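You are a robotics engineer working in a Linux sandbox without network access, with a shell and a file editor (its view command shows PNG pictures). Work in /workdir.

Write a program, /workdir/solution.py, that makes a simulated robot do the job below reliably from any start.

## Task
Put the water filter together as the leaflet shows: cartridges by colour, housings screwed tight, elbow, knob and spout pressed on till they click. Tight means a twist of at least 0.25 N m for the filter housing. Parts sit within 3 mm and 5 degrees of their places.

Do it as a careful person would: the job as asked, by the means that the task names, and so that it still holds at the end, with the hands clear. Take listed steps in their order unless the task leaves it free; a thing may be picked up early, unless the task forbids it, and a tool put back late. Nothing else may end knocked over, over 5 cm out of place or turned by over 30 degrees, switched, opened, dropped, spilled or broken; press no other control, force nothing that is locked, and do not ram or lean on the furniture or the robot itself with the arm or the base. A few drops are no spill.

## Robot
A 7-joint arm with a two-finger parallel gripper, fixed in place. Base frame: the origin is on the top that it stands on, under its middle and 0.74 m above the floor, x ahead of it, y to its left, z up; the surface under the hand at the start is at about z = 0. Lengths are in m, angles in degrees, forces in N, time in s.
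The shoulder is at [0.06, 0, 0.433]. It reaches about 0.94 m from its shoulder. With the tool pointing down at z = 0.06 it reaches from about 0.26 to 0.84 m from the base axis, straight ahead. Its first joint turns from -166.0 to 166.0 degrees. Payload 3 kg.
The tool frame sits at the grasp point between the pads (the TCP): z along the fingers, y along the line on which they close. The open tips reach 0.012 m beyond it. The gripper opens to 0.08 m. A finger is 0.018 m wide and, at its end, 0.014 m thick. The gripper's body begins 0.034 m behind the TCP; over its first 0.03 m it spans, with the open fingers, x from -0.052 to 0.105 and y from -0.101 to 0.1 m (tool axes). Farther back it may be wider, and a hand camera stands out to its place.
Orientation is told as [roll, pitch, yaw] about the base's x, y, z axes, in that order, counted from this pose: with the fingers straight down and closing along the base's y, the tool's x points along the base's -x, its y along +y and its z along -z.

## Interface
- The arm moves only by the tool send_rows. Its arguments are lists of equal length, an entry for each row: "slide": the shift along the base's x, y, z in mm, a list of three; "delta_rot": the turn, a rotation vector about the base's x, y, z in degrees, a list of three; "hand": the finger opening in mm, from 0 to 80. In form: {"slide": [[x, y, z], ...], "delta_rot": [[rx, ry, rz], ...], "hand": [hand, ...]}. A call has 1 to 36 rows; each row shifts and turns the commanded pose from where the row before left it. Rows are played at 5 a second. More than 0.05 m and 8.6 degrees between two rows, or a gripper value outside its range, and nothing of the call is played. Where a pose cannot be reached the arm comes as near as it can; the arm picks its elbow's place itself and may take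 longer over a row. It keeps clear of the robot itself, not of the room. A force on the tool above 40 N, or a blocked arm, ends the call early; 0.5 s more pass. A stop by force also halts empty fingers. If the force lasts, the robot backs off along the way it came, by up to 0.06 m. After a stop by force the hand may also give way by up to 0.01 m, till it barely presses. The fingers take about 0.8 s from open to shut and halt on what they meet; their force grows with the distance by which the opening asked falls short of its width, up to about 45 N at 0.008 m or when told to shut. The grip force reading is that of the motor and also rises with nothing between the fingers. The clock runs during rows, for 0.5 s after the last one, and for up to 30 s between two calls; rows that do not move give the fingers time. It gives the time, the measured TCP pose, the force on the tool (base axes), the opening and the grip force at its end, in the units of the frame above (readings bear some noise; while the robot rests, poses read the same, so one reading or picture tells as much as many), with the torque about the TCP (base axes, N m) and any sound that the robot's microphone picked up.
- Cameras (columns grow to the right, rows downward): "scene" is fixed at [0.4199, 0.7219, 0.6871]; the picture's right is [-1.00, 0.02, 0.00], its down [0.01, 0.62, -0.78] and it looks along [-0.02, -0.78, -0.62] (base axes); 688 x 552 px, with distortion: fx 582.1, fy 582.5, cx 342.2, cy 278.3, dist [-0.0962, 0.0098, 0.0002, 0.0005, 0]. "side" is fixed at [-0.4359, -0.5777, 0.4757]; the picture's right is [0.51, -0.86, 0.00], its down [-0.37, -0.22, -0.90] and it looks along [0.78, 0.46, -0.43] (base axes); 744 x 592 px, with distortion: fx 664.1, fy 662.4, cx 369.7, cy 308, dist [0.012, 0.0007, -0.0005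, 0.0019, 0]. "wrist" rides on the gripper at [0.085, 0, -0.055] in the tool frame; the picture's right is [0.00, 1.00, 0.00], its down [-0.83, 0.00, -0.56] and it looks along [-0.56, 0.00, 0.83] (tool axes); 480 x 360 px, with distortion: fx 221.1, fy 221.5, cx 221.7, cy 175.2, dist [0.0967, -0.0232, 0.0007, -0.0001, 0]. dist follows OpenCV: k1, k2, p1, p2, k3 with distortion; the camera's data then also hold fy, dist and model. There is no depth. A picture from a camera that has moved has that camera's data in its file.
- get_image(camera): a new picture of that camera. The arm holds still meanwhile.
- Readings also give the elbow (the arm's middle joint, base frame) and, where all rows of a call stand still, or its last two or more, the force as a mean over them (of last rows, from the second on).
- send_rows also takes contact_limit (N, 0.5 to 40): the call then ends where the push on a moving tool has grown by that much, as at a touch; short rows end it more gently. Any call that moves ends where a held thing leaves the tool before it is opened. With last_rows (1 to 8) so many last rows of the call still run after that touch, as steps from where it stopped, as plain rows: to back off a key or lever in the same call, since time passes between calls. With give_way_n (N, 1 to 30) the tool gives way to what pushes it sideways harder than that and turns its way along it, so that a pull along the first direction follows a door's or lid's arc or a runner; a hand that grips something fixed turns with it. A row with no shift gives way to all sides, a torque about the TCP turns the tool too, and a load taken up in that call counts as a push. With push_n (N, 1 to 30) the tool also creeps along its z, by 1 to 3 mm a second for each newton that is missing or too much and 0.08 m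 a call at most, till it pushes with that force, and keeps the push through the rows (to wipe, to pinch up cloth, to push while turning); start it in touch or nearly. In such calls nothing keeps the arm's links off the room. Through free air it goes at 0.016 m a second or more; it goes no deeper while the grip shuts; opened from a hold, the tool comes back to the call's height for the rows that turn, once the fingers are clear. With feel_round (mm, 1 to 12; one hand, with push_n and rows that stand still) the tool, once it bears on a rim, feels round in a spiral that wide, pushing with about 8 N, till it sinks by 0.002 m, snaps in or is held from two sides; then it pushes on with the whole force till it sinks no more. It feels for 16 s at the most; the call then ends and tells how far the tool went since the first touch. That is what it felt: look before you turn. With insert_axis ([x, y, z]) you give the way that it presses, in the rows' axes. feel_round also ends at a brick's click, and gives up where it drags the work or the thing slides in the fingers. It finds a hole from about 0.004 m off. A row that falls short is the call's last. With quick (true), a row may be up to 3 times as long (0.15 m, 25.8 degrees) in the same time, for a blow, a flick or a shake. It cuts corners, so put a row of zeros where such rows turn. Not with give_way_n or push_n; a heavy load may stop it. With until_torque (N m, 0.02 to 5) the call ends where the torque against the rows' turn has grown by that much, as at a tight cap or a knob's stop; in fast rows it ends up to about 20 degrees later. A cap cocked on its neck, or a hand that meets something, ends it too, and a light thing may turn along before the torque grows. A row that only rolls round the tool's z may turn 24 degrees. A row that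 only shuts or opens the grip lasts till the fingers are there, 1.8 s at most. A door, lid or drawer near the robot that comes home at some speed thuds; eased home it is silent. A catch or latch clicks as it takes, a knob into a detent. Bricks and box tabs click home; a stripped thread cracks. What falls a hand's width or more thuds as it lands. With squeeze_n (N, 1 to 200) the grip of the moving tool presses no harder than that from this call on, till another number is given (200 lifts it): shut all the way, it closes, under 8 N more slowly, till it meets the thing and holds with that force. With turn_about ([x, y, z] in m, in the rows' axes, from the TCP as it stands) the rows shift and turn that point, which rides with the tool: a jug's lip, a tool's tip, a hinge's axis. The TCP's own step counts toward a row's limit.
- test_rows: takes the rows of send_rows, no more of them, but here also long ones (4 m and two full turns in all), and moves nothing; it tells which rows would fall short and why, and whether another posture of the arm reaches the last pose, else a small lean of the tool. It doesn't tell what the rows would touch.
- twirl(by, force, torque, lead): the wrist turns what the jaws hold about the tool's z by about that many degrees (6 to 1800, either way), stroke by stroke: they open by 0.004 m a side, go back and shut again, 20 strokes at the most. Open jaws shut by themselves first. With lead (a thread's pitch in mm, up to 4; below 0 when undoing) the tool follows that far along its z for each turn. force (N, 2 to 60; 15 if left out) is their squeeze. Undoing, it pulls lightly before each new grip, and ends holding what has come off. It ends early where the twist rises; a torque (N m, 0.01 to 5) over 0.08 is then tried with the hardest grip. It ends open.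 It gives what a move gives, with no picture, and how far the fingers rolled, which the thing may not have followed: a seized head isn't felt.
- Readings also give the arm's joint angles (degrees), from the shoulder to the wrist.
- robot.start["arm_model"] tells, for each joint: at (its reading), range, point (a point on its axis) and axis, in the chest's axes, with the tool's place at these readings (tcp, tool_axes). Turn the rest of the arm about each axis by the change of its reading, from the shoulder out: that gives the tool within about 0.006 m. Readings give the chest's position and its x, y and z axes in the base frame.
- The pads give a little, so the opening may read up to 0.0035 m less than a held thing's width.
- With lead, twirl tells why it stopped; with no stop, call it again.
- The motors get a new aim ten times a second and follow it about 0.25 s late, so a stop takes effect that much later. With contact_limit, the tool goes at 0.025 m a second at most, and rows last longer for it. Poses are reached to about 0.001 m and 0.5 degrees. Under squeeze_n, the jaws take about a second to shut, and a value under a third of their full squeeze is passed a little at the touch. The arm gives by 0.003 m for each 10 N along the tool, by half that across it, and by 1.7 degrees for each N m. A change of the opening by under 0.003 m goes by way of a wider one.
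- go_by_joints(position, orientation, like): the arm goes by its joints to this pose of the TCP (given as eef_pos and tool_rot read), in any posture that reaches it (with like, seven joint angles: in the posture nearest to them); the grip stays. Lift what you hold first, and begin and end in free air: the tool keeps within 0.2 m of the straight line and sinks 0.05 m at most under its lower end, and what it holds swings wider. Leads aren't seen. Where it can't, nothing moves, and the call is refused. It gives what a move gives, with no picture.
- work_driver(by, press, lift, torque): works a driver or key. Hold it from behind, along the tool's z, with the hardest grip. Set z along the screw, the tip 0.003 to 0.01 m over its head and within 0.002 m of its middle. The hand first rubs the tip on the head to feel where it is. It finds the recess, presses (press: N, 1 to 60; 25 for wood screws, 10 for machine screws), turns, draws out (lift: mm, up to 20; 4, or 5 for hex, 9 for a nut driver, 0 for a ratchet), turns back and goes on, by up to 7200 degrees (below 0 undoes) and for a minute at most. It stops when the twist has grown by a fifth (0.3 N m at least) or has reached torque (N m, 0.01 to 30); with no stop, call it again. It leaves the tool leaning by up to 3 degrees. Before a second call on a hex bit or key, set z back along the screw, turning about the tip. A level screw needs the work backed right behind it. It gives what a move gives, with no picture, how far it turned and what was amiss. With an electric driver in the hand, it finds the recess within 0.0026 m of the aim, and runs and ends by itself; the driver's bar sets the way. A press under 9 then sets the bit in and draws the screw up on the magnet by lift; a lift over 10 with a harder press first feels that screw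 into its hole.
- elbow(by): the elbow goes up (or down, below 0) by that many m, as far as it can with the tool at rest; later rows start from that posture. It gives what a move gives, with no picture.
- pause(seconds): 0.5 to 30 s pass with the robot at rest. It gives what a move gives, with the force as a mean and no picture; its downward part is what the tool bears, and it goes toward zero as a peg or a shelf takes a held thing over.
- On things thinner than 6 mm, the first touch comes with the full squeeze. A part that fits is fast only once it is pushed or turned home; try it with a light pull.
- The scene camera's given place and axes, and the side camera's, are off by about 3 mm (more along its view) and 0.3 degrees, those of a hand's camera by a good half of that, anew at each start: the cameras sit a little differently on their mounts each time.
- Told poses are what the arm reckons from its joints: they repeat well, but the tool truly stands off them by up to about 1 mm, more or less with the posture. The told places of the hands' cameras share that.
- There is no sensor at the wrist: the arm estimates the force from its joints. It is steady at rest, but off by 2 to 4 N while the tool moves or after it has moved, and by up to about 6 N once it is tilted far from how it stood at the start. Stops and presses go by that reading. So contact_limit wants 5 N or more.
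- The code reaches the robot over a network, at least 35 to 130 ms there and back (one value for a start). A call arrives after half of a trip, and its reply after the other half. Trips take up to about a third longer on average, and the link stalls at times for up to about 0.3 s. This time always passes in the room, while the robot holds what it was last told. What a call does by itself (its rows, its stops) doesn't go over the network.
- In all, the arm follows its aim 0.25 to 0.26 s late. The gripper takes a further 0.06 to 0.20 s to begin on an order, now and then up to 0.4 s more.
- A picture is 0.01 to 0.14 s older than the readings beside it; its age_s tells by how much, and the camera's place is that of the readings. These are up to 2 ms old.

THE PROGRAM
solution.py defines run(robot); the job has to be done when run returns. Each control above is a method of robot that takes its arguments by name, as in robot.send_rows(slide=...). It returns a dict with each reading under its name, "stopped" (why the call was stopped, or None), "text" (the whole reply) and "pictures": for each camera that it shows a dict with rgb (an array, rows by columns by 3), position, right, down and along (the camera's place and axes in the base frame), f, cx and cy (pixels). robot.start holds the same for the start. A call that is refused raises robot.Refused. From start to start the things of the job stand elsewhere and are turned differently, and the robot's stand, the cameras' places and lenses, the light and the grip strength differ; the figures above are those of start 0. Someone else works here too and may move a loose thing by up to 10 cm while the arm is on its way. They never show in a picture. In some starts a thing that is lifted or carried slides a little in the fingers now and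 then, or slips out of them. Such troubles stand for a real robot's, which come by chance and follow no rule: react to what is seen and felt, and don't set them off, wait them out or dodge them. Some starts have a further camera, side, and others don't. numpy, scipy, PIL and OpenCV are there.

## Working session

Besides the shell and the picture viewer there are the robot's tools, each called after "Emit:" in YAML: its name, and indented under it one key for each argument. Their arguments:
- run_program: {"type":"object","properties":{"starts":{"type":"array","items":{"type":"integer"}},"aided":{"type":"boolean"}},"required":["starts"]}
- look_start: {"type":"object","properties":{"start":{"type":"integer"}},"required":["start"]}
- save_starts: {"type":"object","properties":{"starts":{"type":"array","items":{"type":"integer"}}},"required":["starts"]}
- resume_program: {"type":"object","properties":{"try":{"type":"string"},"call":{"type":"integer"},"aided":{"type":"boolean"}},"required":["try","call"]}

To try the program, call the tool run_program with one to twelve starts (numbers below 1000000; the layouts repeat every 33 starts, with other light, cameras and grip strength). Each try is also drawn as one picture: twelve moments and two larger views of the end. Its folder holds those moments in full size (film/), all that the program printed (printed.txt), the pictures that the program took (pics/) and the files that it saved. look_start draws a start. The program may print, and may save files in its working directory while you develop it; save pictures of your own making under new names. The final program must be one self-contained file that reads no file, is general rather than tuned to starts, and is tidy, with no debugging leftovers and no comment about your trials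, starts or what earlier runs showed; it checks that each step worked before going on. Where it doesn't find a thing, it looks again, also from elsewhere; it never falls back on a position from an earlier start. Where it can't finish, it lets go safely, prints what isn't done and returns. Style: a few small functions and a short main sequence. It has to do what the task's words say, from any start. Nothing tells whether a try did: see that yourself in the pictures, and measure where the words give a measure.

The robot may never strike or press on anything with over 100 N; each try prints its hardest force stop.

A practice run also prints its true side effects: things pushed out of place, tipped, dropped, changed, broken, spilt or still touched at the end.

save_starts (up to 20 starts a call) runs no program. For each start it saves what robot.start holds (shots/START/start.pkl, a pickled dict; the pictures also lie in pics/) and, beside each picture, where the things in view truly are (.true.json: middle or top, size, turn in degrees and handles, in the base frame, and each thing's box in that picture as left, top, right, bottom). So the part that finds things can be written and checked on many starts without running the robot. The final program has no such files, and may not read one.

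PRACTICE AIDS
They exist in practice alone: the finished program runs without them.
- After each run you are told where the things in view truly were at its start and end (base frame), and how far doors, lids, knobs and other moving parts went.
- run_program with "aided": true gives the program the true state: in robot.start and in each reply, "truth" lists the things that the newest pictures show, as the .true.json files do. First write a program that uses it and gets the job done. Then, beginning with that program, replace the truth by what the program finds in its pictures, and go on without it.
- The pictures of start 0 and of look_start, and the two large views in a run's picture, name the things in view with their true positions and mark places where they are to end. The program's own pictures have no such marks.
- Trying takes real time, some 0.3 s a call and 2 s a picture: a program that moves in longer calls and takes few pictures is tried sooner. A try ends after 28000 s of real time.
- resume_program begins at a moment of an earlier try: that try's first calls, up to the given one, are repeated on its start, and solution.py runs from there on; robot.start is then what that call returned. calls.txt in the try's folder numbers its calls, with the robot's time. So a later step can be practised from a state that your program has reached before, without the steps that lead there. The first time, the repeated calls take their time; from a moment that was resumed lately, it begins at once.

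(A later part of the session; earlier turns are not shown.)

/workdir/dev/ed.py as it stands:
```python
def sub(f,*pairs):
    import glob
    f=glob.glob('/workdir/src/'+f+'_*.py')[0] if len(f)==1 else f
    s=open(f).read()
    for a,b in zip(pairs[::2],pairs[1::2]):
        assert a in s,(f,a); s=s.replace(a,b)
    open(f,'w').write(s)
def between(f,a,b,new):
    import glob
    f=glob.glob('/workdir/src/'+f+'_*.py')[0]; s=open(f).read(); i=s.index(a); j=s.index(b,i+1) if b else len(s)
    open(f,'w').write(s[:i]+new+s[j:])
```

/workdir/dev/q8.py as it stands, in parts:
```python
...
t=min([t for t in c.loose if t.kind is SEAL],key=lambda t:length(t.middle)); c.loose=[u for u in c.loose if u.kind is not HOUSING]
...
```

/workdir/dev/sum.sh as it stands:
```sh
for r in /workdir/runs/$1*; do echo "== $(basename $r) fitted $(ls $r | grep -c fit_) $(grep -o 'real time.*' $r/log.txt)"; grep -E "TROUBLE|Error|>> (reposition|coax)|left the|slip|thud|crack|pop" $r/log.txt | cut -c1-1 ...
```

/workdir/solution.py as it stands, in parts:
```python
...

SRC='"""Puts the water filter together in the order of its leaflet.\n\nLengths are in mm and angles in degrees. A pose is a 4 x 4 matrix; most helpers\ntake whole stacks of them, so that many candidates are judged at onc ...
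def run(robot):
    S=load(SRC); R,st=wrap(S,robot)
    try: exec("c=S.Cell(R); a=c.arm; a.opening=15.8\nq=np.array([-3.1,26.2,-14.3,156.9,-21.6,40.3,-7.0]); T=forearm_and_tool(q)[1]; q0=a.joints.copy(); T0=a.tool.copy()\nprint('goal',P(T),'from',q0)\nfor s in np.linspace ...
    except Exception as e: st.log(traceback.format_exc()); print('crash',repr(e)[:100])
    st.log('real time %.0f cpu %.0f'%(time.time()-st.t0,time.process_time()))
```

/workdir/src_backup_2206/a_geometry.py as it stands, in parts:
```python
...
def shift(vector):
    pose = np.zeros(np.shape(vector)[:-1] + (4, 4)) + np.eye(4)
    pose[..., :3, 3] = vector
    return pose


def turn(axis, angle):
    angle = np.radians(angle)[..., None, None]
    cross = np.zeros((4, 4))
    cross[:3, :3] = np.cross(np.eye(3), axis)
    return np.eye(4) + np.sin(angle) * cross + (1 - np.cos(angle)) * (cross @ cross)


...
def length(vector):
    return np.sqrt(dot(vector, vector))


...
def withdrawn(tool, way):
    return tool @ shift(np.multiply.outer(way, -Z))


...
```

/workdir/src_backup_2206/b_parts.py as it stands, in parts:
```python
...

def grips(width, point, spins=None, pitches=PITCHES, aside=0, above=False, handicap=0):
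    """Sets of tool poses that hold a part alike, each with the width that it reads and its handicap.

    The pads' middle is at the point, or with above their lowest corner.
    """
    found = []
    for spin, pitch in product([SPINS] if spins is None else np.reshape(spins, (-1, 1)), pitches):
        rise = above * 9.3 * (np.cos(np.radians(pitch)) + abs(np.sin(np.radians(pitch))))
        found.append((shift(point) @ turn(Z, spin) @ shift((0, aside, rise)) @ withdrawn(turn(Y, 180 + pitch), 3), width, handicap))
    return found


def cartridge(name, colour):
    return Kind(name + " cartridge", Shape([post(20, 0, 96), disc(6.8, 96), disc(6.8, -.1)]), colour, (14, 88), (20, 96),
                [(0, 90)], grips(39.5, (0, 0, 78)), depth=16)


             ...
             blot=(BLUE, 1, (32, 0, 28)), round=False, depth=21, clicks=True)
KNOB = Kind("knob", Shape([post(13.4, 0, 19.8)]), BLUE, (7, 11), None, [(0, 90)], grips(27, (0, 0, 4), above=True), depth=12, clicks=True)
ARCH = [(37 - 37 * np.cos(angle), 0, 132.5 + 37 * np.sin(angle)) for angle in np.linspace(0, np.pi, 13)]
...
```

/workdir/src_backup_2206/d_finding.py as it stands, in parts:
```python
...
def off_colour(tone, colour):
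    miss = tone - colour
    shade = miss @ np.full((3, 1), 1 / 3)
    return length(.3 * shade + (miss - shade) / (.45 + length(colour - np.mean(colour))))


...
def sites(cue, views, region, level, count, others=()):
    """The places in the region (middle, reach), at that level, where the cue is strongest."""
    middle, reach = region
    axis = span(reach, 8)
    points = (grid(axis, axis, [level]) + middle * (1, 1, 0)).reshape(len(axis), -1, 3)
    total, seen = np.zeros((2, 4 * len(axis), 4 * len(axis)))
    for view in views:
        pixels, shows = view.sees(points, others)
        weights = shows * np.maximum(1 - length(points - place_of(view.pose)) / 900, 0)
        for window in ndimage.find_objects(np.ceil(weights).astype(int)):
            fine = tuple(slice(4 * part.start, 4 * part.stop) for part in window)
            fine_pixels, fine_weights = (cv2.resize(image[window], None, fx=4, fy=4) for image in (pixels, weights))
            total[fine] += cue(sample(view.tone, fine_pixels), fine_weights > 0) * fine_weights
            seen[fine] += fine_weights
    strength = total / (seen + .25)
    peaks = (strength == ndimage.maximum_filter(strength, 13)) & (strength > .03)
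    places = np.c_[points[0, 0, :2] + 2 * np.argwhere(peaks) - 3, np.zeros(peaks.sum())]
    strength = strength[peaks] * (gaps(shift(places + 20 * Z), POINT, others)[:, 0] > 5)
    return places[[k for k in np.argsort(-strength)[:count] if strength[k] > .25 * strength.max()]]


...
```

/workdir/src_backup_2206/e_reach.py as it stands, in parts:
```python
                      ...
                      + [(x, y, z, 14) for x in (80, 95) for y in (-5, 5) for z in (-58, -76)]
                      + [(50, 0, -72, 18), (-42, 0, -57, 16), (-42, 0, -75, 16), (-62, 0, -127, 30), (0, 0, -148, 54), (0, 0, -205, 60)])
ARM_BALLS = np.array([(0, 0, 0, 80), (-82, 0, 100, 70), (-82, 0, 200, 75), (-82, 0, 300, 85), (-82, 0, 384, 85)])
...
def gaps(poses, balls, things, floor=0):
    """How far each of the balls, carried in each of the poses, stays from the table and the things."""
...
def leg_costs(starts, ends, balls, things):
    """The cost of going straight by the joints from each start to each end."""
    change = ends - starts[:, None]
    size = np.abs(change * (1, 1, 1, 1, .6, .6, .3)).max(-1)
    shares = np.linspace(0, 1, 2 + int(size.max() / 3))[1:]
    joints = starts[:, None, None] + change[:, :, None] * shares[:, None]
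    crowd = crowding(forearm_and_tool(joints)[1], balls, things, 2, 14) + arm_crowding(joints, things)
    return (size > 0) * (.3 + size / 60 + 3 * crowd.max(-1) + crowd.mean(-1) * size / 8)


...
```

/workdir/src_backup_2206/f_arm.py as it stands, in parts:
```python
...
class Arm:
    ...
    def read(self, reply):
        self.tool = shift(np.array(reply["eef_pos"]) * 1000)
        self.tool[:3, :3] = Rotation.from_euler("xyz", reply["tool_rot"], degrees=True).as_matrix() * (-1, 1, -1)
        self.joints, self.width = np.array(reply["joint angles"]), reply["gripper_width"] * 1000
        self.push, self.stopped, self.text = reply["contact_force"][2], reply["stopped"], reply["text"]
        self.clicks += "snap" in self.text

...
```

```bash
cd /workdir && bash dev/sum.sh 023 | head -120; grep -h "twir" runs/023*/log.txt | cut -c1-400 | head -20
```

```text
== 023_start101 fitted 16 real time 2587 cpu 208
 290.8 >> coax_seal  <seal 369.4 -48.9 31.9 lean 0.0 yaw -112.2 L0.00> 0.0 14.0 32.0 lean 0.0 yaw 0.0 ->  (1s)
 521.9 TROUBLE the stopper does not sit right
 841.4 TROUBLE the housing does not sit right
 979.5 TROUBLE the base is not where it was
1194.6 TROUBLE go_by_joints was refused: it found no way there; nothing moved
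1199.5 TROUBLE go_by_joints was refused: it found no way there; nothing moved
1201.3 TROUBLE go_by_joints was refused: it found no way there; nothing moved
== 023_start102 fitted 0 real time 1076 cpu 184
 208.1 >> reposition  <housing 151.7 467.9 -0.3 lean 0.3 yaw 9.3 L0.63>   -> <housing 39.9 519.6 -0.4 lean 0.1 yaw 30.1 L0.00> (2s
 257.5 TROUBLE there is no way to grip the seal
 289.3 TROUBLE there is no way to grip the seal
 325.0 TROUBLE there is no way to grip the seal
 575.5 TROUBLE there is no way to grip the seal
 606.1 TROUBLE there is no way to grip the seal
 638.8 TROUBLE there is no way to grip the seal
 671.1 TROUBLE there is no way to grip the seal
 671.1 TROUBLE too many attempts have failed
    if st.troubles>st.most: raise RuntimeError('dev stop')
RuntimeError: dev stop
== 023_start108 fitted 1 real time 2024 cpu 303
 308.7 TROUBLE the seal is not where it was
 364.9 >> coax_seal  <seal 283.0 207.0 31.5 lean 0.0 yaw -51.1 L0.35> 0.0 14.0 32.0 lean 0.0 yaw 0.0 ->  (1s)
 395.8 >> coax_seal  <seal 283.1 207.3 31.5 lean 0.0 yaw -51.1 L0.35> 0.0 14.0 32.0 lean 0.0 yaw 0.0 ->  (1s)
 441.5 >> coax_seal  <seal 283.2 206.8 31.5 lean 0.0 yaw -51.2 L0.35> 0.0 14.0 32.0 lean 0.0 yaw 0.0 ->  (1s)
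 450.8 TROUBLE the seal does not sit right
 689.1 TROUBLE go_by_joints was refused: it found no way there; nothing moved
1047.4 >> coax_seal  <seal 283.1 206.8 32.0 lean 0.0 yaw -51.1 L0.38> 0.0 14.0 32.0 lean 0.0 yaw 0.0 ->  (1s)
1091.4 >> coax_seal  <seal 283.5 206.8 32.0 lean 0.0 yaw -51.1 L0.38> 0.0 14.0 32.0 lean 0.0 yaw 0.0 ->  (1s)
1126.0 >> coax_seal  <seal 282.8 206.8 32.0 lean 0.0 yaw -51.2 L0.38> 0.0 14.0 32.0 lean 0.0 yaw 0.0 ->  (1s)
1139.3 TROUBLE the seal does not sit right
1188.1 >> coax_seal  <seal 283.5 206.8 32.0 lean 0.0 yaw -51.0 L0.40> 0.0 14.0 32.0 lean 0.0 yaw 0.0 ->  (1s)
1220.7 >> coax_seal  <seal 283.4 207.1 32.0 lean 0.0 yaw -51.1 L0.40> 0.0 14.0 32.0 lean 0.0 yaw 0.0 ->  (1s)
1261.0 >> coax_seal  <seal 283.7 207.2 32.0 lean 0.0 yaw -51.0 L0.40> 0.0 14.0 32.0 lean 0.0 yaw 0.0 ->  (1s)
1273.2 TROUBLE the seal does not sit right
1507.2 TROUBLE the seal is not where it was
1562.3 >> coax_seal  <seal 283.4 206.9 32.0 lean 0.0 yaw -51.1 L0.36> 0.0 14.0 32.0 lean 0.0 yaw 0.0 ->  (1s)
1571.7 TROUBLE the seal is not where it was
1571.7 TROUBLE too many attempts have failed
    if st.troubles>st.most: raise RuntimeError('dev stop')
RuntimeError: dev stop
== 023_start109 fitted 12 real time 1931 cpu 180
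 314.9 >> coax_seal  <seal 321.8 168.9 31.9 lean 0.0 yaw -69.3 L0.00> 0.0 14.0 32.0 lean 0.0 yaw 0.0 ->  (1s)
 397.3 >> coax_seal  <seal 352.1 88.4 31.9 lean 0.0 yaw -69.4 L0.00> 86.0 14.0 32.0 lean 0.0 yaw 0.0 ->  (1s)
 919.3 TROUBLE there is no free way for the arm
 927.9 TROUBLE there is no free way for the arm
 936.9 TROUBLE there is no free way for the arm
 954.7 TROUBLE go_by_joints was refused: it found no way there; nothing moved
 963.1 TROUBLE the base is not where it was
1110.3 TROUBLE the housing is not tight
1256.2 TROUBLE there is no room to work over the base
1258.0 TROUBLE there is no room to work over the base
    if st.troubles>st.most: raise RuntimeError('dev stop')
RuntimeError: dev stop
== 023_start110 fitted 16 real time 3093 cpu 190
 259.4 >> coax_seal  <seal 298.3 368.0 32.5 lean 0.0 yaw -77.5 L0.00> -86.0 14.0 32.0 lean 0.0 yaw 0.0 ->  (1s)
 289.3 >> coax_seal  <seal 298.0 367.6 32.5 lean 0.0 yaw -77.6 L0.00> -86.0 14.0 32.0 lean 0.0 yaw 0.0 ->  (1s)
 325.2 >> coax_seal  <seal 298.0 368.0 32.5 lean 0.0 yaw -77.5 L0.00> -86.0 14.0 32.0 lean 0.0 yaw 0.0 ->  (1s)
 417.8 >> coax_seal  <seal 316.6 284.2 32.5 lean 0.0 yaw -77.7 L0.00> 0.0 14.0 32.0 lean 0.0 yaw 0.0 ->  (1s)
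 496.9 >> coax_seal  <seal 334.5 200.1 32.5 lean 0.0 yaw -77.5 L0.00> 86.0 14.0 32.0 lean 0.0 yaw 0.0 ->  (1s)
 526.2 >> coax_seal  <seal 335.1 199.8 32.5 lean 0.0 yaw -77.6 L0.00> 86.0 14.0 32.0 lean 0.0 yaw 0.0 ->  (1s)
1510.4 TROUBLE the knob does not go in
1621.9 TROUBLE the base is not where it was
1719.7 TROUBLE the base is not where it was
1793.4 TROUBLE the spout does not go in
== 023_start113 fitted 16 real time 3172 cpu 259
 215.7 >> coax_seal  <seal 315.1 278.5 31.4 lean 0.0 yaw -189.2 L0.00> -86.0 14.0 32.0 lean 0.0 yaw 0.0 ->  (1s)
 289.1 >> coax_seal  <seal 231.3 291.4 31.4 lean 0.0 yaw -189.3 L0.00> 0.0 14.0 32.0 lean 0.0 yaw 0.0 ->  (1s)
 949.2 TROUBLE the housing does not sit right
1224.0 >> reposition  <elbow 318.0 -89.3 15.5 lean 89.9 yaw -90.6 L0.44>  -> <elbow 381.1 -180.4 3.7 lean 15.4 yaw 80.0 L0.00> (6s
1323.2 #773 go_b dq 2 | p 100.2 402.5 122.8 r 0 50 73 F 0 -2 -1 w 0.0 heard: thud stopped: the held thing left the tool; 
1323.2 TROUBLE the arm was stopped: the held thing left the tool; the commanded pose is now the measured one
1434.7 TROUBLE go_by_joints was refused: it found no way there; nothing moved
1616.5 >> reposition  <knob 173.0 667.9 13.3 lean 90.0 yaw 71.8 L0.58>  -> <knob 161.7 510.2 13.5 lean 90.0 yaw -261.2 L0.00> (2s)
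1641.4 TROUBLE the grip missed the knob
1736.5 TROUBLE the grip missed the knob
1772.6 TROUBLE the grip missed the knob
1826.7 >> reposition  <knob 161.1 532.8 13.4 lean 89.9 yaw -90.3 L0.59>  -> <knob 154.6 511.3 13.6 lean 90.2 yaw 59.0 L0.00> (3s)
1860.0 >> reposition  <knob 165.2 528.5 13.2 lean 89.9 yaw -118.3 L0.00>  -> <knob 167.2 513.2 13.1 lean 89.7 yaw -221.2 L0.00> (4
1866.2 TROUBLE there is no way to grip the knob
== 023_start115 fitted 16 real time 2591 cpu 167
 266.4 >> coax_seal  <seal 190.2 310.3 33.0 lean 0.0 yaw -11.8 L0.00> -86.0 14.0 32.0 lean 0.0 yaw 0.0 ->  (1s)
 342.3 >> coax_seal  <seal 273.9 292.7 33.0 lean 0.0 yaw -11.8 L0.00> 0.0 14.0 32.0 lean 0.0 yaw 0.0 ->  (1s)
 371.8 >> coax_seal  <seal 274.5 292.4 33.0 lean 0.0 yaw -11.7 L0.00> 0.0 14.0 32.0 lean 0.0 yaw 0.0 ->  (1s)
 444.3 >> coax_seal  <seal 358.6 274.9 33.0 lean 0.0 yaw -11.7 L0.00> 86.0 14.0 32.0 lean 0.0 yaw 0.0 ->  (1s)
 473.2 >> coax_seal  <seal 358.0 275.3 33.0 lean 0.0 yaw -11.8 L0.00> 86.0 14.0 32.0 lean 0.0 yaw 0.0 ->  (1s)
 501.0 >> coax_seal  <seal 357.9 275.3 33.0 lean 0.0 yaw -11.9 L0.00> 86.0 14.0 32.0 lean 0.0 yaw 0.0 ->  (1s)
 646.8 TROUBLE the stopper is not where it was
1388.7 TROUBLE the elbow does not click
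1564.2 #968 send 0.0 0.0 0.0 n1 | p 420.2 267.1 178.4 r 0 -25 -104 F -1 -0 0 w 17.5 heard: pop
1572.7 TROUBLE the spout does not sit right
== 023_start120 fitted 12 real time 2208 cpu 193
 199.4 >> reposition  <stopper 358.9 157.7 -1.8 lean 0.4 yaw 70.3 L0.70>   -> <stopper 480.5 -99.9 -0.2 lean 0.1 yaw 39.6 L0.00> (
 277.9 TROUBLE the arm was stopped: the force on the tool passed its limit at 40 N (the readings are from after the stop); the com
 415.6 >> coax_seal  <seal 353.3 263.1 30.8 lean 0.0 yaw -92.2 L0.00> -86.0 14.0 32.0 lean 0.0 yaw 0.0 ->  (1s)
 443.5 >> coax_seal  <seal 352.8 262.6 30.8 lean 0.0 yaw -92.3 L0.00> -86.0 14.0 32.0 lean 0.0 yaw 0.0 ->  (1s)
 530.3 >> coax_seal  <seal 350.5 175.8 30.8 lean 0.0 yaw -92.2 L0.00> 0.0 14.0 32.0 lean 0.0 yaw 0.0 ->  (1s)
1080.1 TROUBLE the housing does not sit right
1359.2 TROUBLE there is no free way for the arm
1369.3 TROUBLE there is no free way for the arm
1378.0 TROUBLE there is no free way for the arm
1388.1 TROUBLE there is no free way for the arm
1396.0 TROUBLE there is no free way for the arm
1404.9 TROUBLE there is no free way for the arm
    if st.troubles>st.most: raise RuntimeError('dev stop')
RuntimeError: dev stop
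== 023_start124 fitted 10 real time 1863 cpu 161
 211.4 >> coax_seal  <seal 321.8 481.9 32.5 lean 0.0 yaw -96.9 L0.00> -86.0 14.0 32.0 lean 0.0 yaw 0.0 ->  (1s)
 294.7 >> coax_seal  <seal 312.2 396.9 32.5 lean 0.0 yaw -96.9 L0.00> 0.0 14.0 32.0 lean 0.0 yaw 0.0 ->  (1s)
 323.2 >> coax_seal  <seal 311.9 396.8 32.5 lean 0.0 yaw -96.9 L0.00> 0.0 14.0 32.0 lean 0.0 yaw 0.0 ->  (1s)
 352.1 >> coax_seal  <seal 312.1 396.8 32.5 lean 0.0 yaw -96.9 L0.00> 0.0 14.0 32.0 lean 0.0 yaw 0.0 ->  (1s)
 430.3 >> coax_seal  <seal 300.4 311.7 32.5 lean 0.0 yaw -97.1 L0.00> 86.0 14.0 32.0 lean 0.0 yaw 0.0 ->  (1s)
 657.9 #444 go_b dq 23 | p 93.9 441.7 109.8 r -0 5 88 F -1 -1 -0 w 0.0 stopped: the held thing left the tool; 
 657.9 TROUBLE the arm was stopped: the held thing left the tool; the commanded pose is now the measured one
 800.7 TROUBLE the housing does not sit right
 945.3 TROUBLE the housing is not tight
 988.8 TROUBLE the housing is not tight
1030.3 TROUBLE the housing is not tight
1177.5 TROUBLE the housing is not tight
1220.2 TROUBLE the housing is not tight
 754.2 #485 twir {'by': 1500, 'force': 30, 'torque': 0.42, 'lead': 2.7} | p 402.1 30.9 143.1 r 0 0 -143 F 1 1 -2 w 66.0 fingers rolled: 1090.0 strokes: 7
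 775.1 #486 twir {'by': 1500, 'force': 30, 'torque': 0.42, 'lead': 2.7} | p 402.3 31.3 143.0 r 0 -0 34 F 1 2 -2 w 65.1 fingers rolled: 1.0 strokes: 2 stopped: the twist at the wrist rose to the torque asked for
 938.4 #557 twir {'by': 1500, 'force': 30, 'torque': 0.42, 'lead': 2.7} | p 354.4 -54.9 139.9 r -0 1 -163 F 0 1 -1 w 65.1 fingers rolled: 1090.0 strokes: 7
 959.6 #558 twir {'by': 1500, 'force': 30, 'torque': 0.42, 'lead': 2.7} | p 354.2 -55.3 140.0 r 0 -1 6 F 1 -1 -1 w 65.1 fingers rolled: 10.0 strokes: 2 stopped: the twist at the wrist rose to the torque asked for
1112.3 #645 twir {'by': 1500, 'force': 30, 'torque': 0.42, 'lead': 2.7} | p 354.6 -55.0 145.3 r 0 0 -7 F 1 1 -2 w 66.9 fingers rolled: 1.0 strokes: 2 stopped: the twist at the wrist rose to the torque asked for
1371.0 #774 twir {'by': 1500, 'force': 30, 'torque': 0.42, 'lead': 2.7} | p 304.9 -124.2 145.5 r -1 -0 -177 F 1 1 -4 w 65.1 fingers rolled: 1070.0 strokes: 7
1392.6 #775 twir {'by': 1500, 'force': 30, 'torque': 0.42, 'lead': 2.7} | p 305.4 -124.1 145.6 r 0 0 -14 F 1 1 -2 w 65.1 fingers rolled: 11.0 strokes: 2 stopped: the twist at the wrist rose to the torque asked for
 786.8 #497 twir {'by': 1500, 'force': 30, 'torque': 0.42, 'lead': 2.7} | p 291.2 249.9 145.3 r -0 -0 -101 F -1 0 0 w 66.1 fingers rolled: 1090.0 strokes: 7
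 807.2 #498 twir {'by': 1500, 'force': 30, 'torque': 0.42, 'lead': 2.7} | p 290.8 250.6 144.7 r 0 0 78 F 1 1 -1 w 65.0 fingers rolled: 1.0 strokes: 2 stopped: the twist at the wrist rose to the torque asked for
 912.1 #549 twir {'by': 1500, 'force': 30, 'torque': 0.42, 'lead': 2.7} | p 319.5 157.2 146.1 r 0 0 -108 F -1 -5 1 w 50.9 stopped: F passed its limit at 40 N (the readings are from after the stop);  fingers rolled: 511.0 strokes: 4
1089.9 #651 twir {'by': 1500, 'force': 30, 'torque': 0.42, 'lead': 2.7} | p 321.9 150.7 146.9 r 0 1 155 F -0 1 -14 w 51.3 stopped: F passed its limit at 40 N (the readings are from after the stop);  fingers rolled: 21.0 strokes: 1
1175.0 #677 twir {'by': 1500, 'force': 30, 'torque': 0.42, 'lead': 2.7} | p 318.1 144.2 142.1 r 0 0 69 F 0 -0 1 w 66.5 fingers rolled: 538.0 strokes: 6 stopped: the twist at the wrist rose to the torque asked for
 959.5 #607 twir {'by': 1500, 'force': 30, 'torque': 0.42, 'lead': 2.7} | p 298.5 367.5 144.2 r -0 0 -23 F 1 -0 0 w 65.7 fingers rolled: 1051.0 strokes: 8 stopped: the twist at the wrist rose to the torque asked for
1097.8 #659 twir {'by': 1500, 'force': 30, 'torque': 0.42, 'lead': 2.7} | p 317.5 282.8 143.1 r -0 0 -98 F 1 1 1 w 65.0 fingers rolled: 1100.0 strokes: 7
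1118.2 #660 twir {'by': 1500, 'force': 30, 'torque': 0.42, 'lead': 2.7} | p 317.6 282.9 142.7 r 0 0 81 F 2 0 0 w 65.0 fingers rolled: 1.0 strokes: 2 stopped: the twist at the wrist rose to the torque asked for
1271.4 #714 twir {'by': 1500, 'force': 30, 'torque': 0.42, 'lead': 2.7} | p 335.4 198.0 143.2 r 0 -0 -59 F 2 -0 2 w 66.1 fingers rolled: 1042.0 strokes: 8 stopped: the twist at the wrist rose to the torque asked for
 720.1 #464 twir {'by': 1500, 'force': 30, 'torque': 0.42, 'lead': 2.7} | p 316.7 277.0 142.0 r 0 -0 -40 F -1 0 -2 w 66.3 fingers rolled: 1042.0 strokes: 8 stopped: the twist at the wrist rose to the torque asked for
 862.1 #518 twir {'by': 1500, 'force': 30, 'torque': 0.42, 'lead': 2.7} | p 233.0 290.7 145.3 r 0 0 -90 F -2 -0 -2 w 65.1 fingers rolled: 1080.0 strokes: 7
 883.3 #519 twir {'by': 1500, 'force': 30, 'torque': 0.42, 'lead': 2.7} | p 233.0 292.3 144.9 r 0 -0 78 F -1 -2 -0 w 65.1 fingers rolled: 2.0 strokes: 2 stopped: the twist at the wrist rose to the torque asked for
1102.5 #619 twir {'by': 1500, 'force': 30, 'torque': 0.42, 'lead': 2.7} | p 142.8 293.3 140.1 r 0 -0 -18 F -1 -1 -2 w 66.0 fingers rolled: 1041.0 strokes: 8 stopped: the twist at the wrist rose to the torque asked for
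```

```bash
cd /workdir && ls runs/021_start69 | grep -v "^w_" | head -30; grep -rl "def coax_seal" --include=*.py . | head; grep -B2 -A12 "REFUSED" runs/023_start101/log.txt | cut -c1-200 | head -60
```

```text
calls.txt
film
film.png
log.txt
pics
printed.txt
solution.py
survey_351.pkl
survey_96.pkl
./src/j_job.py
./solution.py
./dev/sol.py
./runs/023_start108/solution.py
./runs/019_start42/solution.py
./runs/022_start3/solution.py
./runs/021_start69/solution.py
./runs/023_start128/solution.py
./runs/018_start3/solution.py
./runs/024_start120/solution.py
1192.1 #697 send 0.0 0.0 0.0 n1 | p 316.4 -191.0 211.6 r 0 -18 100 F 0 -0 -1 w 62.7
1194.6 #698 go_b dq 0 | p 289.0 -200.1 285.0 r 7 -1 85 F 0 -0 -2 w 62.7
1194.6 REFUSED go_by_joints it found no way there; nothing moved
1194.6 TROUBLE go_by_joints was refused: it found no way there; nothing moved
1195.6 #700 send 0.0 0.0 0.0 n1 | p 289.0 -200.2 284.9 r 7 -1 85 F 0 -0 -2 w 62.7
1196.4 #701 send 0.0 0.0 0.0 n1 | p 289.0 -200.2 284.9 r 7 -1 85 F 0 -0 -2 w 62.7
1196.4 >> back_off  ->  (0s)
1199.5 #702 go_b dq 4 | p 295.8 -256.1 267.9 r -2 11 31 F 0 2 -1 w 62.7
1199.5 REFUSED go_by_joints it found no way there; nothing moved
1199.5 TROUBLE go_by_joints was refused: it found no way there; nothing moved
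1200.5 #704 send 0.0 0.0 0.0 n1 | p 295.8 -256.0 268.0 r -2 11 31 F 0 2 -1 w 62.7
1201.3 #705 send 0.0 0.0 0.0 n1 | p 295.8 -256.0 268.0 r -2 11 31 F 0 2 -1 w 62.7
1201.3 >> back_off  ->  (0s)
1201.3 REFUSED go_by_joints it found no way there; nothing moved
1201.3 TROUBLE go_by_joints was refused: it found no way there; nothing moved
1202.7 #707 send 0.0 0.0 0.0 n1 | p 295.8 -256.0 268.0 r -2 11 31 F 0 2 -1 w 62.7
1203.5 #708 send 0.0 0.0 0.0 n1 | p 295.8 -256.0 268.0 r -2 11 31 F 0 2 -1 w 62.7
1203.5 >> back_off  ->  (0s)
1204.5 #709 send 0.0 0.0 0.0 n1 | p 295.8 -256.0 268.0 r -2 11 31 F 0 2 -1 w 79.5
1208.0 #710 go_b dq 1 | p 417.7 96.3 407.0 r -12 19 57 F 1 2 -2 w 79.5
1210.0 #711 go_b dq 1 | p -32.5 367.2 369.7 r -0 30 104 F 3 3 -1 w 79.5
1210.0 #712 view 191
1212.8 #713 go_b dq 1 | p 151.1 369.2 369.5 r -0 30 76 F 2 1 -1 w 79.5
1212.8 #714 view 192
1215.2 #715 go_b dq 1 | p 313.5 282.0 369.8 r 0 30 48 F 0 2 -1 w 79.5
1215.2 #716 view 193
```

```bash
cd /workdir && for s in 108 113 109; do grep -B6 -A2 "REFUSED" runs/023_start$s/log.txt | cut -c1-200 | head -30; echo; done; grep -c coax runs/021*/log.txt; grep -h "coax_seal" runs/021*/log.txt | cut -c1-100 | head -40
```

```text
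 682.7 #441 go_b dq 0 | p 449.2 23.2 363.8 r -8 -5 -178 F 0 -2 0 w 80.0
 684.6 #442 go_b dq 1 | p 405.8 -0.5 187.1 r -0 -4 -180 F 0 0 2 w 80.0
 684.6 #443 view 138
 686.9 #444 go_b dq 10 | p 274.8 249.6 187.6 r 0 -4 -160 F 1 -0 0 w 80.0
 686.9 #445 view 139
 689.1 #446 go_b dq 11 | p 121.0 322.8 187.9 r 0 -4 -130 F 2 1 0 w 80.0
 689.1 REFUSED go_by_joints it found no way there; nothing moved
 689.1 TROUBLE go_by_joints was refused: it found no way there; nothing moved
 690.0 #448 send 0.0 0.0 0.0 n1 | p 121.2 323.4 187.7 r 0 -4 -130 F 1 1 0 w 80.0

1427.5 #847 go_b dq 2 | p 434.9 -186.8 492.7 r 0 0 130 F -1 -0 0 w 80.1
1429.5 #848 go_b dq 0 | p 473.4 68.2 368.6 r -1 -2 166 F -3 -0 -1 w 80.1
1431.3 #849 go_b dq 1 | p 326.8 268.5 258.1 r -0 -4 -160 F -1 -1 -1 w 80.1
1431.3 #850 view 218
1433.2 #851 go_b dq 0 | p 351.4 296.0 392.5 r -1 -4 -159 F -3 0 -3 w 80.1
1434.7 #852 go_b dq 1 | p 145.6 381.0 276.8 r -0 -4 -130 F -1 -1 -0 w 80.1
1434.7 REFUSED go_by_joints it found no way there; nothing moved
1434.7 TROUBLE go_by_joints was refused: it found no way there; nothing moved
1435.5 #854 send 0.0 0.0 0.0 n1 | p 145.6 381.0 276.7 r -0 -4 -130 F -2 -1 1 w 80.1

 945.4 #560 send 0.0 0.0 0.0 n1 | p 319.2 157.8 236.2 r 0 -0 -108 F 1 0 -0 w 63.1
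 946.2 #561 send 0.0 0.0 0.0 n1 | p 319.2 157.8 236.2 r 0 -0 -108 F 1 -0 -0 w 63.1
 946.2 >> back_off  ->  (0s)
 947.2 #562 send 0.0 0.0 0.0 n1 | p 319.2 157.8 236.2 r 0 -0 -108 F 1 0 -0 w 80.2
 952.8 #563 go_b dq 8 | p 86.0 295.8 252.7 r -43 34 -42 F -1 2 -2 w 80.2
 954.7 #564 go_b dq 4 | p 30.8 276.1 529.4 r 20 42 69 F -2 2 -1 w 80.2
 954.7 REFUSED go_by_joints it found no way there; nothing moved
 954.7 TROUBLE go_by_joints was refused: it found no way there; nothing moved
 955.7 #566 send 0.0 0.0 0.0 n1 | p 30.8 276.0 529.8 r 20 42 68 F -2 2 -1 w 80.2

runs/021_start67/log.txt:2
runs/021_start68/log.txt:2
runs/021_start69/log.txt:0
runs/021_start75/log.txt:3
runs/021_start76/log.txt:2
runs/021_start80/log.txt:3
runs/021_start82/log.txt:0
runs/021_start98/log.txt:0
 270.5 >> coax_seal  <seal 390.4 -180.8 31.7 lean 0.0 yaw 46.2 L0.00> 0.0 14.0 32.0 lean 0.0 yaw 0.0
 355.1 >> coax_seal  <seal 450.2 -119.1 31.7 lean 0.0 yaw 46.2 L0.00> 86.0 14.0 32.0 lean 0.0 yaw 0.
 278.2 >> coax_seal  <seal 371.2 -48.4 32.2 lean 0.0 yaw -112.0 L0.00> 0.0 14.0 32.0 lean 0.0 yaw 0.
 345.3 >> coax_seal  <seal 340.1 -127.5 32.2 lean 0.0 yaw -111.9 L0.00> 86.0 14.0 32.0 lean 0.0 yaw 
 247.5 >> coax_seal  <seal 228.8 278.1 31.9 lean 0.0 yaw -52.9 L0.00> -86.0 14.0 32.0 lean 0.0 yaw 0
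 577.1 >> coax_seal  <seal 281.4 209.6 32.0 lean 0.0 yaw -53.0 L0.85> 0.0 14.0 32.0 lean 0.0 yaw 0.0
 647.4 >> coax_seal  <seal 331.8 139.0 32.0 lean 0.0 yaw -53.5 L0.00> 86.0 14.0 32.0 lean 0.0 yaw 0.
 246.4 >> coax_seal  <seal 293.3 250.8 31.0 lean 0.0 yaw -69.2 L0.00> -86.0 14.0 32.0 lean 0.0 yaw 0
 397.3 >> coax_seal  <seal 323.7 170.1 31.0 lean 0.0 yaw -69.3 L0.00> 0.0 14.0 32.0 lean 0.0 yaw 0.0
 207.3 >> coax_seal  <seal 316.6 276.9 31.4 lean 0.0 yaw -189.7 L0.00> -86.0 14.0 32.0 lean 0.0 yaw 
 278.6 >> coax_seal  <seal 232.4 290.6 31.4 lean 0.0 yaw -189.6 L0.00> 0.0 14.0 32.0 lean 0.0 yaw 0.
 352.8 >> coax_seal  <seal 147.9 305.0 31.4 lean 0.0 yaw -189.4 L0.00> 86.0 14.0 32.0 lean 0.0 yaw 0
```

```bash
cd /workdir && python3 - <<'E'
s=open('runs/021_start69/solution.py').read()
i=s.index('SRC='); ns={}; exec(s[i:s.index('\ndef run(robot)',i)],ns); t=ns['SRC']; i=t.index('def coax_seal'); print(t[i:t.index('def tighten')])
E
cat dev/q8.py; grep -n "go_b" runs/023_start101/calls.txt | sed -n 1,3p | cut -c1-400; sed -n 695,708p runs/023_start101/calls.txt | cut -c1-400
```

```text
def coax_seal(cell, seal, seat):
    """Centres a seal that hangs on its boss between the closing fingers, and then pushes it down with their tips."""
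    arm, off = cell.arm, off_seat(cell, seal, seat)
    spins = heading(off[:2, 2] + place_of(off)[:2] / 50) + 90 + np.add.outer([0, 180], span(20, 20)).ravel()
    opening = min(62 + length(place_of(off)[:2]), 80)
    tool = raised(hover_over(cell, seat @ shift(place_of(off) * (.5, .5, 0) + 19 * Z) @ turn(Z, spins) @ DOWN, opening, seal), -5.5)
    arm.slide(tool, 4, contact_limit=10)
    tool[:2, 3] = place_of(cell.base.pose @ seat)[:2]
    arm.opening = 56
    arm.slide(tool, .7)
    arm.grip(62)
    arm.glide(raised(tool, 23))
    for opening, depth in (38, 13), (49, 2):
        arm.grip(opening)
        arm.slide(raised(tool, depth), 3, contact_limit=10)
        arm.nudge(3 * Z)
    arm.glide(raised(tool, 85))
    seal.pose = cell.base.pose @ seat


def fit(cell, kind, seat):
    """Puts a part of this kind on its seat and sees that it sits there."""
    things = [thing for thing in cell.loose if thing.kind is kind]
    if not things:
        raise Trouble(f"no {kind.name} was found")
    thing = min(things, key=lambda thing: (length(place_of(off_seat(cell, thing, seat))) > 35, length(thing.middle - SHOULDER)))
    views = locate(cell, thing)
    hanging = kind is SEAL and length(place_of(off_seat(cell, thing, seat))) < 25
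    if kind.clicks or not (hanging or is_seated(cell, thing, seat)):
        fetch(cell, thing, views, turnings(kind, raised(cell.base.pose @ seat, kind.drop)))
        thing = set_in(cell, seat)
        locate(cell, thing)
    for _ in range(3):
        if kind is SEAL and not is_seated(cell, thing, seat):
            coax_seal(cell, thing, seat)
            locate(cell, thing)
    if not is_seated(cell, thing, seat):
        raise Trouble(f"the {kind.name} does not sit right")
    cell.loose.remove(thing)
    cell.fitted.append(Thing(kind, seat))
    cell.focus = None



from vd import *
import time
c=state('023_start102','survey_*'); c.base.pose=shift((208,332,0))@turn(Z,-59)
t=min([t for t in c.loose if t.kind is SEAL],key=lambda t:length(t.middle)); c.loose=[u for u in c.loose if u.kind is not HOUSING]
print(P6(t.pose),P6(c.mat.pose),[(u.kind.name,P6(u.pose).round()) for u in c.loose if u.kind in(SPOUT,ELBOW)])
for rem in (0,1):
    if rem: c.loose=[u for u in c.loose if u.kind is not SEAL or u is t]
    th=c.things(t)
    for poses,w,h in SEAL.grips:
        T=t.pose@poses; T=T[(gaps(way_in(T),finger_balls(w+11),th).min((1,2))>.3)]
        for A in T:
            way=np.concatenate([way_in(A),way_out(A,12)]); G=np.array([gaps(way,HAND_BALLS,[u],-100).min(0) for u in th]); i,b=np.unravel_index(G.argmin(),G.shape)
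            if G.min()>0: print(rem,h,round(180-lean(A)),place_of(A).round(),round(heading(A[:3,1])-90),[(th[i].kind.name,round(G[i].min(),1),HAND_BALLS[G[i].argmin()].tolist()) for i in np.flatnonzero(G.min(1)<4)],effort(A[None],w+11,th,12)[0].round())
1:1 2.8 s go_by_joints
2:2 4.7 s go_by_joints
4:4 6.8 s go_by_joints
695 1190.7 s go_by_joints
696 1190.8 s get_image
697 1192.1 s send_rows
698 1194.6 s go_by_joints
699 1195.6 s send_rows
700 1196.4 s send_rows
701 1199.5 s go_by_joints
702 1200.5 s send_rows
703 1201.3 s send_rows
704 1202.7 s send_rows
705 1203.5 s send_rows
706 1204.5 s send_rows
707 1208.0 s go_by_joints
708 1210.0 s go_by_joints
```

```bash
cd /workdir/dev && cat > e1.py <<'E'
from ed import *
# parts
sub('b','''def grips(width, point, spins=None, pitches=PITCHES, aside=0, above=False, handicap=0):''','''def grips(width, point, spins=None, pitches=PITCHES, aside=0, above=False, handicap=0, back=3):''',
 '''withdrawn(turn(Y, 180 + pitch), 3), width''','''withdrawn(turn(Y, 180 + pitch), back), width''',
 '''[(0, 90)], grips(27, (0, 0, 4), above=True), depth=12, clicks=True)''','''[(0, 90)],
            grips(27, (0, 0, 4), above=True) + grips(27, (0, 0, 0), above=True, handicap=10, back=6), depth=12, clicks=True)''')
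# finding
sub('d','''    return length(.3 * shade + (miss - shade)''','''    return length(np.where((colour == BLACK) & (shade > 0), .7, .3) * shade + (miss - shade)''',
 '''(gaps(shift(places + 20 * Z), POINT, others)[:, 0] > 5)''','''(gaps(shift(places + max(level, 20) * Z), POINT, others)[:, 0] > 1)''')
# reach
sub('e','''(-42, 0, -75, 16), (-62, 0, -127, 30), (0, 0, -148, 54), (0, 0, -205, 60)])''','''(-42, 0, -75, 16), (0, 0, -148, 54), (0, 0, -205, 60)]
                      + [(-20, -68, -119, 23), (20, -68, -119, 23), (0, -45, -125, 36)])''',
 '''    """The cost of going straight by the joints from each start to each end."""''','''    """The cost of going straight by the joints from each start to each end. A tight spot may always be left."""''',
 '''2 + int(size.max() / 3))[1:]''','''2 + int(size.max() / 2.5))''',
 '''    return (size > 0) *''','''    crowd = np.where(crowd <= crowd[..., :1], np.minimum(crowd, 15), crowd)[..., 1:]
    return (size > 0) *''')
E
python3 e1.py; grep -n "sites(" ../src/*.py; grep -B12 -A8 "heard: pop" ../runs/023_start115/log.txt | cut -c1-170; grep -A14 "held thing left" ../runs/023_start124/log.txt | cut -c1-200 | head -40
```

```text
../src/d_finding.py:64:def sites(cue, views, region, level, count, others=()):
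../src/d_finding.py:131:        for site in sites(cue, views, region, level, 16, others):
../src/h_survey.py:27:    bosses = sites(ring_cue(22.7), views, EVERYWHERE, 47.2, 5, others)
../src/h_survey.py:28:    sockets = sites(ring_cue(12), views, EVERYWHERE, 53.3, 4, others)
../src/h_survey.py:37:    seals = sites(ring_cue(28.5), views, EVERYWHERE, 18, 6, others)
1554.3    base 269.7 278.9 1.0 lean 0.0 yaw -12.1
1554.3 >> refit_held   ->  (0s)
1554.3    held 62.5 0.3 132.8 lean 421.1 266.3 67.2 lean 0.4 yaw -102.0
1555.3 #961 send -0.8 1.6 -5.2 n1 | p 420.4 267.1 208.5 r 0 -25 -103 F 1 -2 -1 w 9.5
1556.3 #962 send -0.0 0.1 -3.7 n2 | p 420.4 266.8 205.1 r 0 -25 -103 F 1 -1 -0 w 9.5
1559.3 #963 send -0.0 0.4 -22.3 n12 | p 420.6 266.8 182.0 r 0 -25 -103 F 0 2 -1 w 9.5
1559.3 >> lower   ->  (0s)
1560.1 #964 send 0.0 0.0 -1.2 n1 | p 420.6 266.8 180.7 r 0 -25 -103 F -0 1 -0 w 9.5
1560.9 #965 send 0.0 0.0 -1.2 n1 | p 420.7 266.9 180.4 r 0 -25 -103 F -0 0 2 w 9.5
1561.7 #966 send 0.0 0.0 -1.2 n1 | p 421.1 267.6 179.4 r 0 -25 -103 F -1 1 2 w 9.5 heard: snap
1562.5 #967 send 0.0 0.0 0.0 n1 | p 421.1 267.6 179.4 r 0 -25 -103 F -2 1 2 w 9.5
1562.5 >> press  2 ->  (0s)
1564.2 #968 send 0.0 0.0 0.0 n1 | p 420.2 267.1 178.4 r 0 -25 -104 F -1 -0 0 w 17.5 heard: pop
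1565.8 #969 send 8.7 35.3 76.8 n5 | p 428.7 303.0 255.5 r 0 -25 -104 F -1 -0 0 w 17.5
1565.8 >> set_in  150.0 20.0 36.0 lean 0.0 yaw -90.0 -> <spout 420.4 266.8 31.6 lean 0.1 yaw -102.5 L0.00> (1s)
1567.2 #970 send 0.0 0.0 0.0 n1 | p 428.8 303.1 255.4 r 0 -25 -104 F -1 -1 0 w 79.4
1569.6 #971 go_b dq 0 | p 438.2 236.1 353.8 r -1 9 -161 F 1 -0 -2 w 79.4
1570.7 #972 go_b dq 0 | p 450.1 244.7 296.5 r -0 9 -160 F 2 -1 -0 w 79.4
1570.7 #973 view 226
1572.7 #974 go_b dq 1 | p 464.0 187.0 219.7 r 0 -18 140 F 1 -1 1 w 79.4
1572.7 #975 view 227
 657.9 #444 go_b dq 23 | p 93.9 441.7 109.8 r -0 5 88 F -1 -1 -0 w 0.0 stopped: the held thing left the tool; 
 657.9 TROUBLE the arm was stopped: the held thing left the tool; the commanded pose is now the measured one
 658.8 #445 send 0.0 0.0 0.0 n1 | p 93.7 441.7 109.7 r -0 5 88 F -0 -1 -1 w 0.0
 661.4 #446 send -0.2 4.2 47.8 n10 | p 93.7 445.2 157.4 r -0 5 88 F 0 0 -2 w 0.0
 661.4 >> back_off  ->  (0s)
 663.1 #447 send 0.0 0.0 0.0 n1 | p 93.7 445.5 157.4 r -0 5 88 F -0 -0 -2 w 80.0
 664.7 #448 go_b dq 1 | p 85.7 390.9 204.7 r -0 9 80 F 1 -0 -1 w 80.0
 664.7 #449 view 116
 668.9 #450 go_b dq 4 | p 190.1 441.5 187.4 r 0 -4 -180 F -0 0 -1 w 80.0
 668.9 #451 view 117
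 671.9 #452 go_b dq 4 | p 77.5 535.9 187.1 r 0 -4 -80 F 1 -0 -1 w 80.0
 671.9 #453 view 118
 673.8 #454 go_b dq 3 | p 91.4 481.5 128.5 r -0 -4 -100 F 1 1 1 w 80.0
 673.8 #455 view 119
 677.4 #456 go_b dq 2 | p 122.9 427.1 128.1 r 0 -4 160 F -0 0 -2 w 80.0
 677.4 #457 view 120
```

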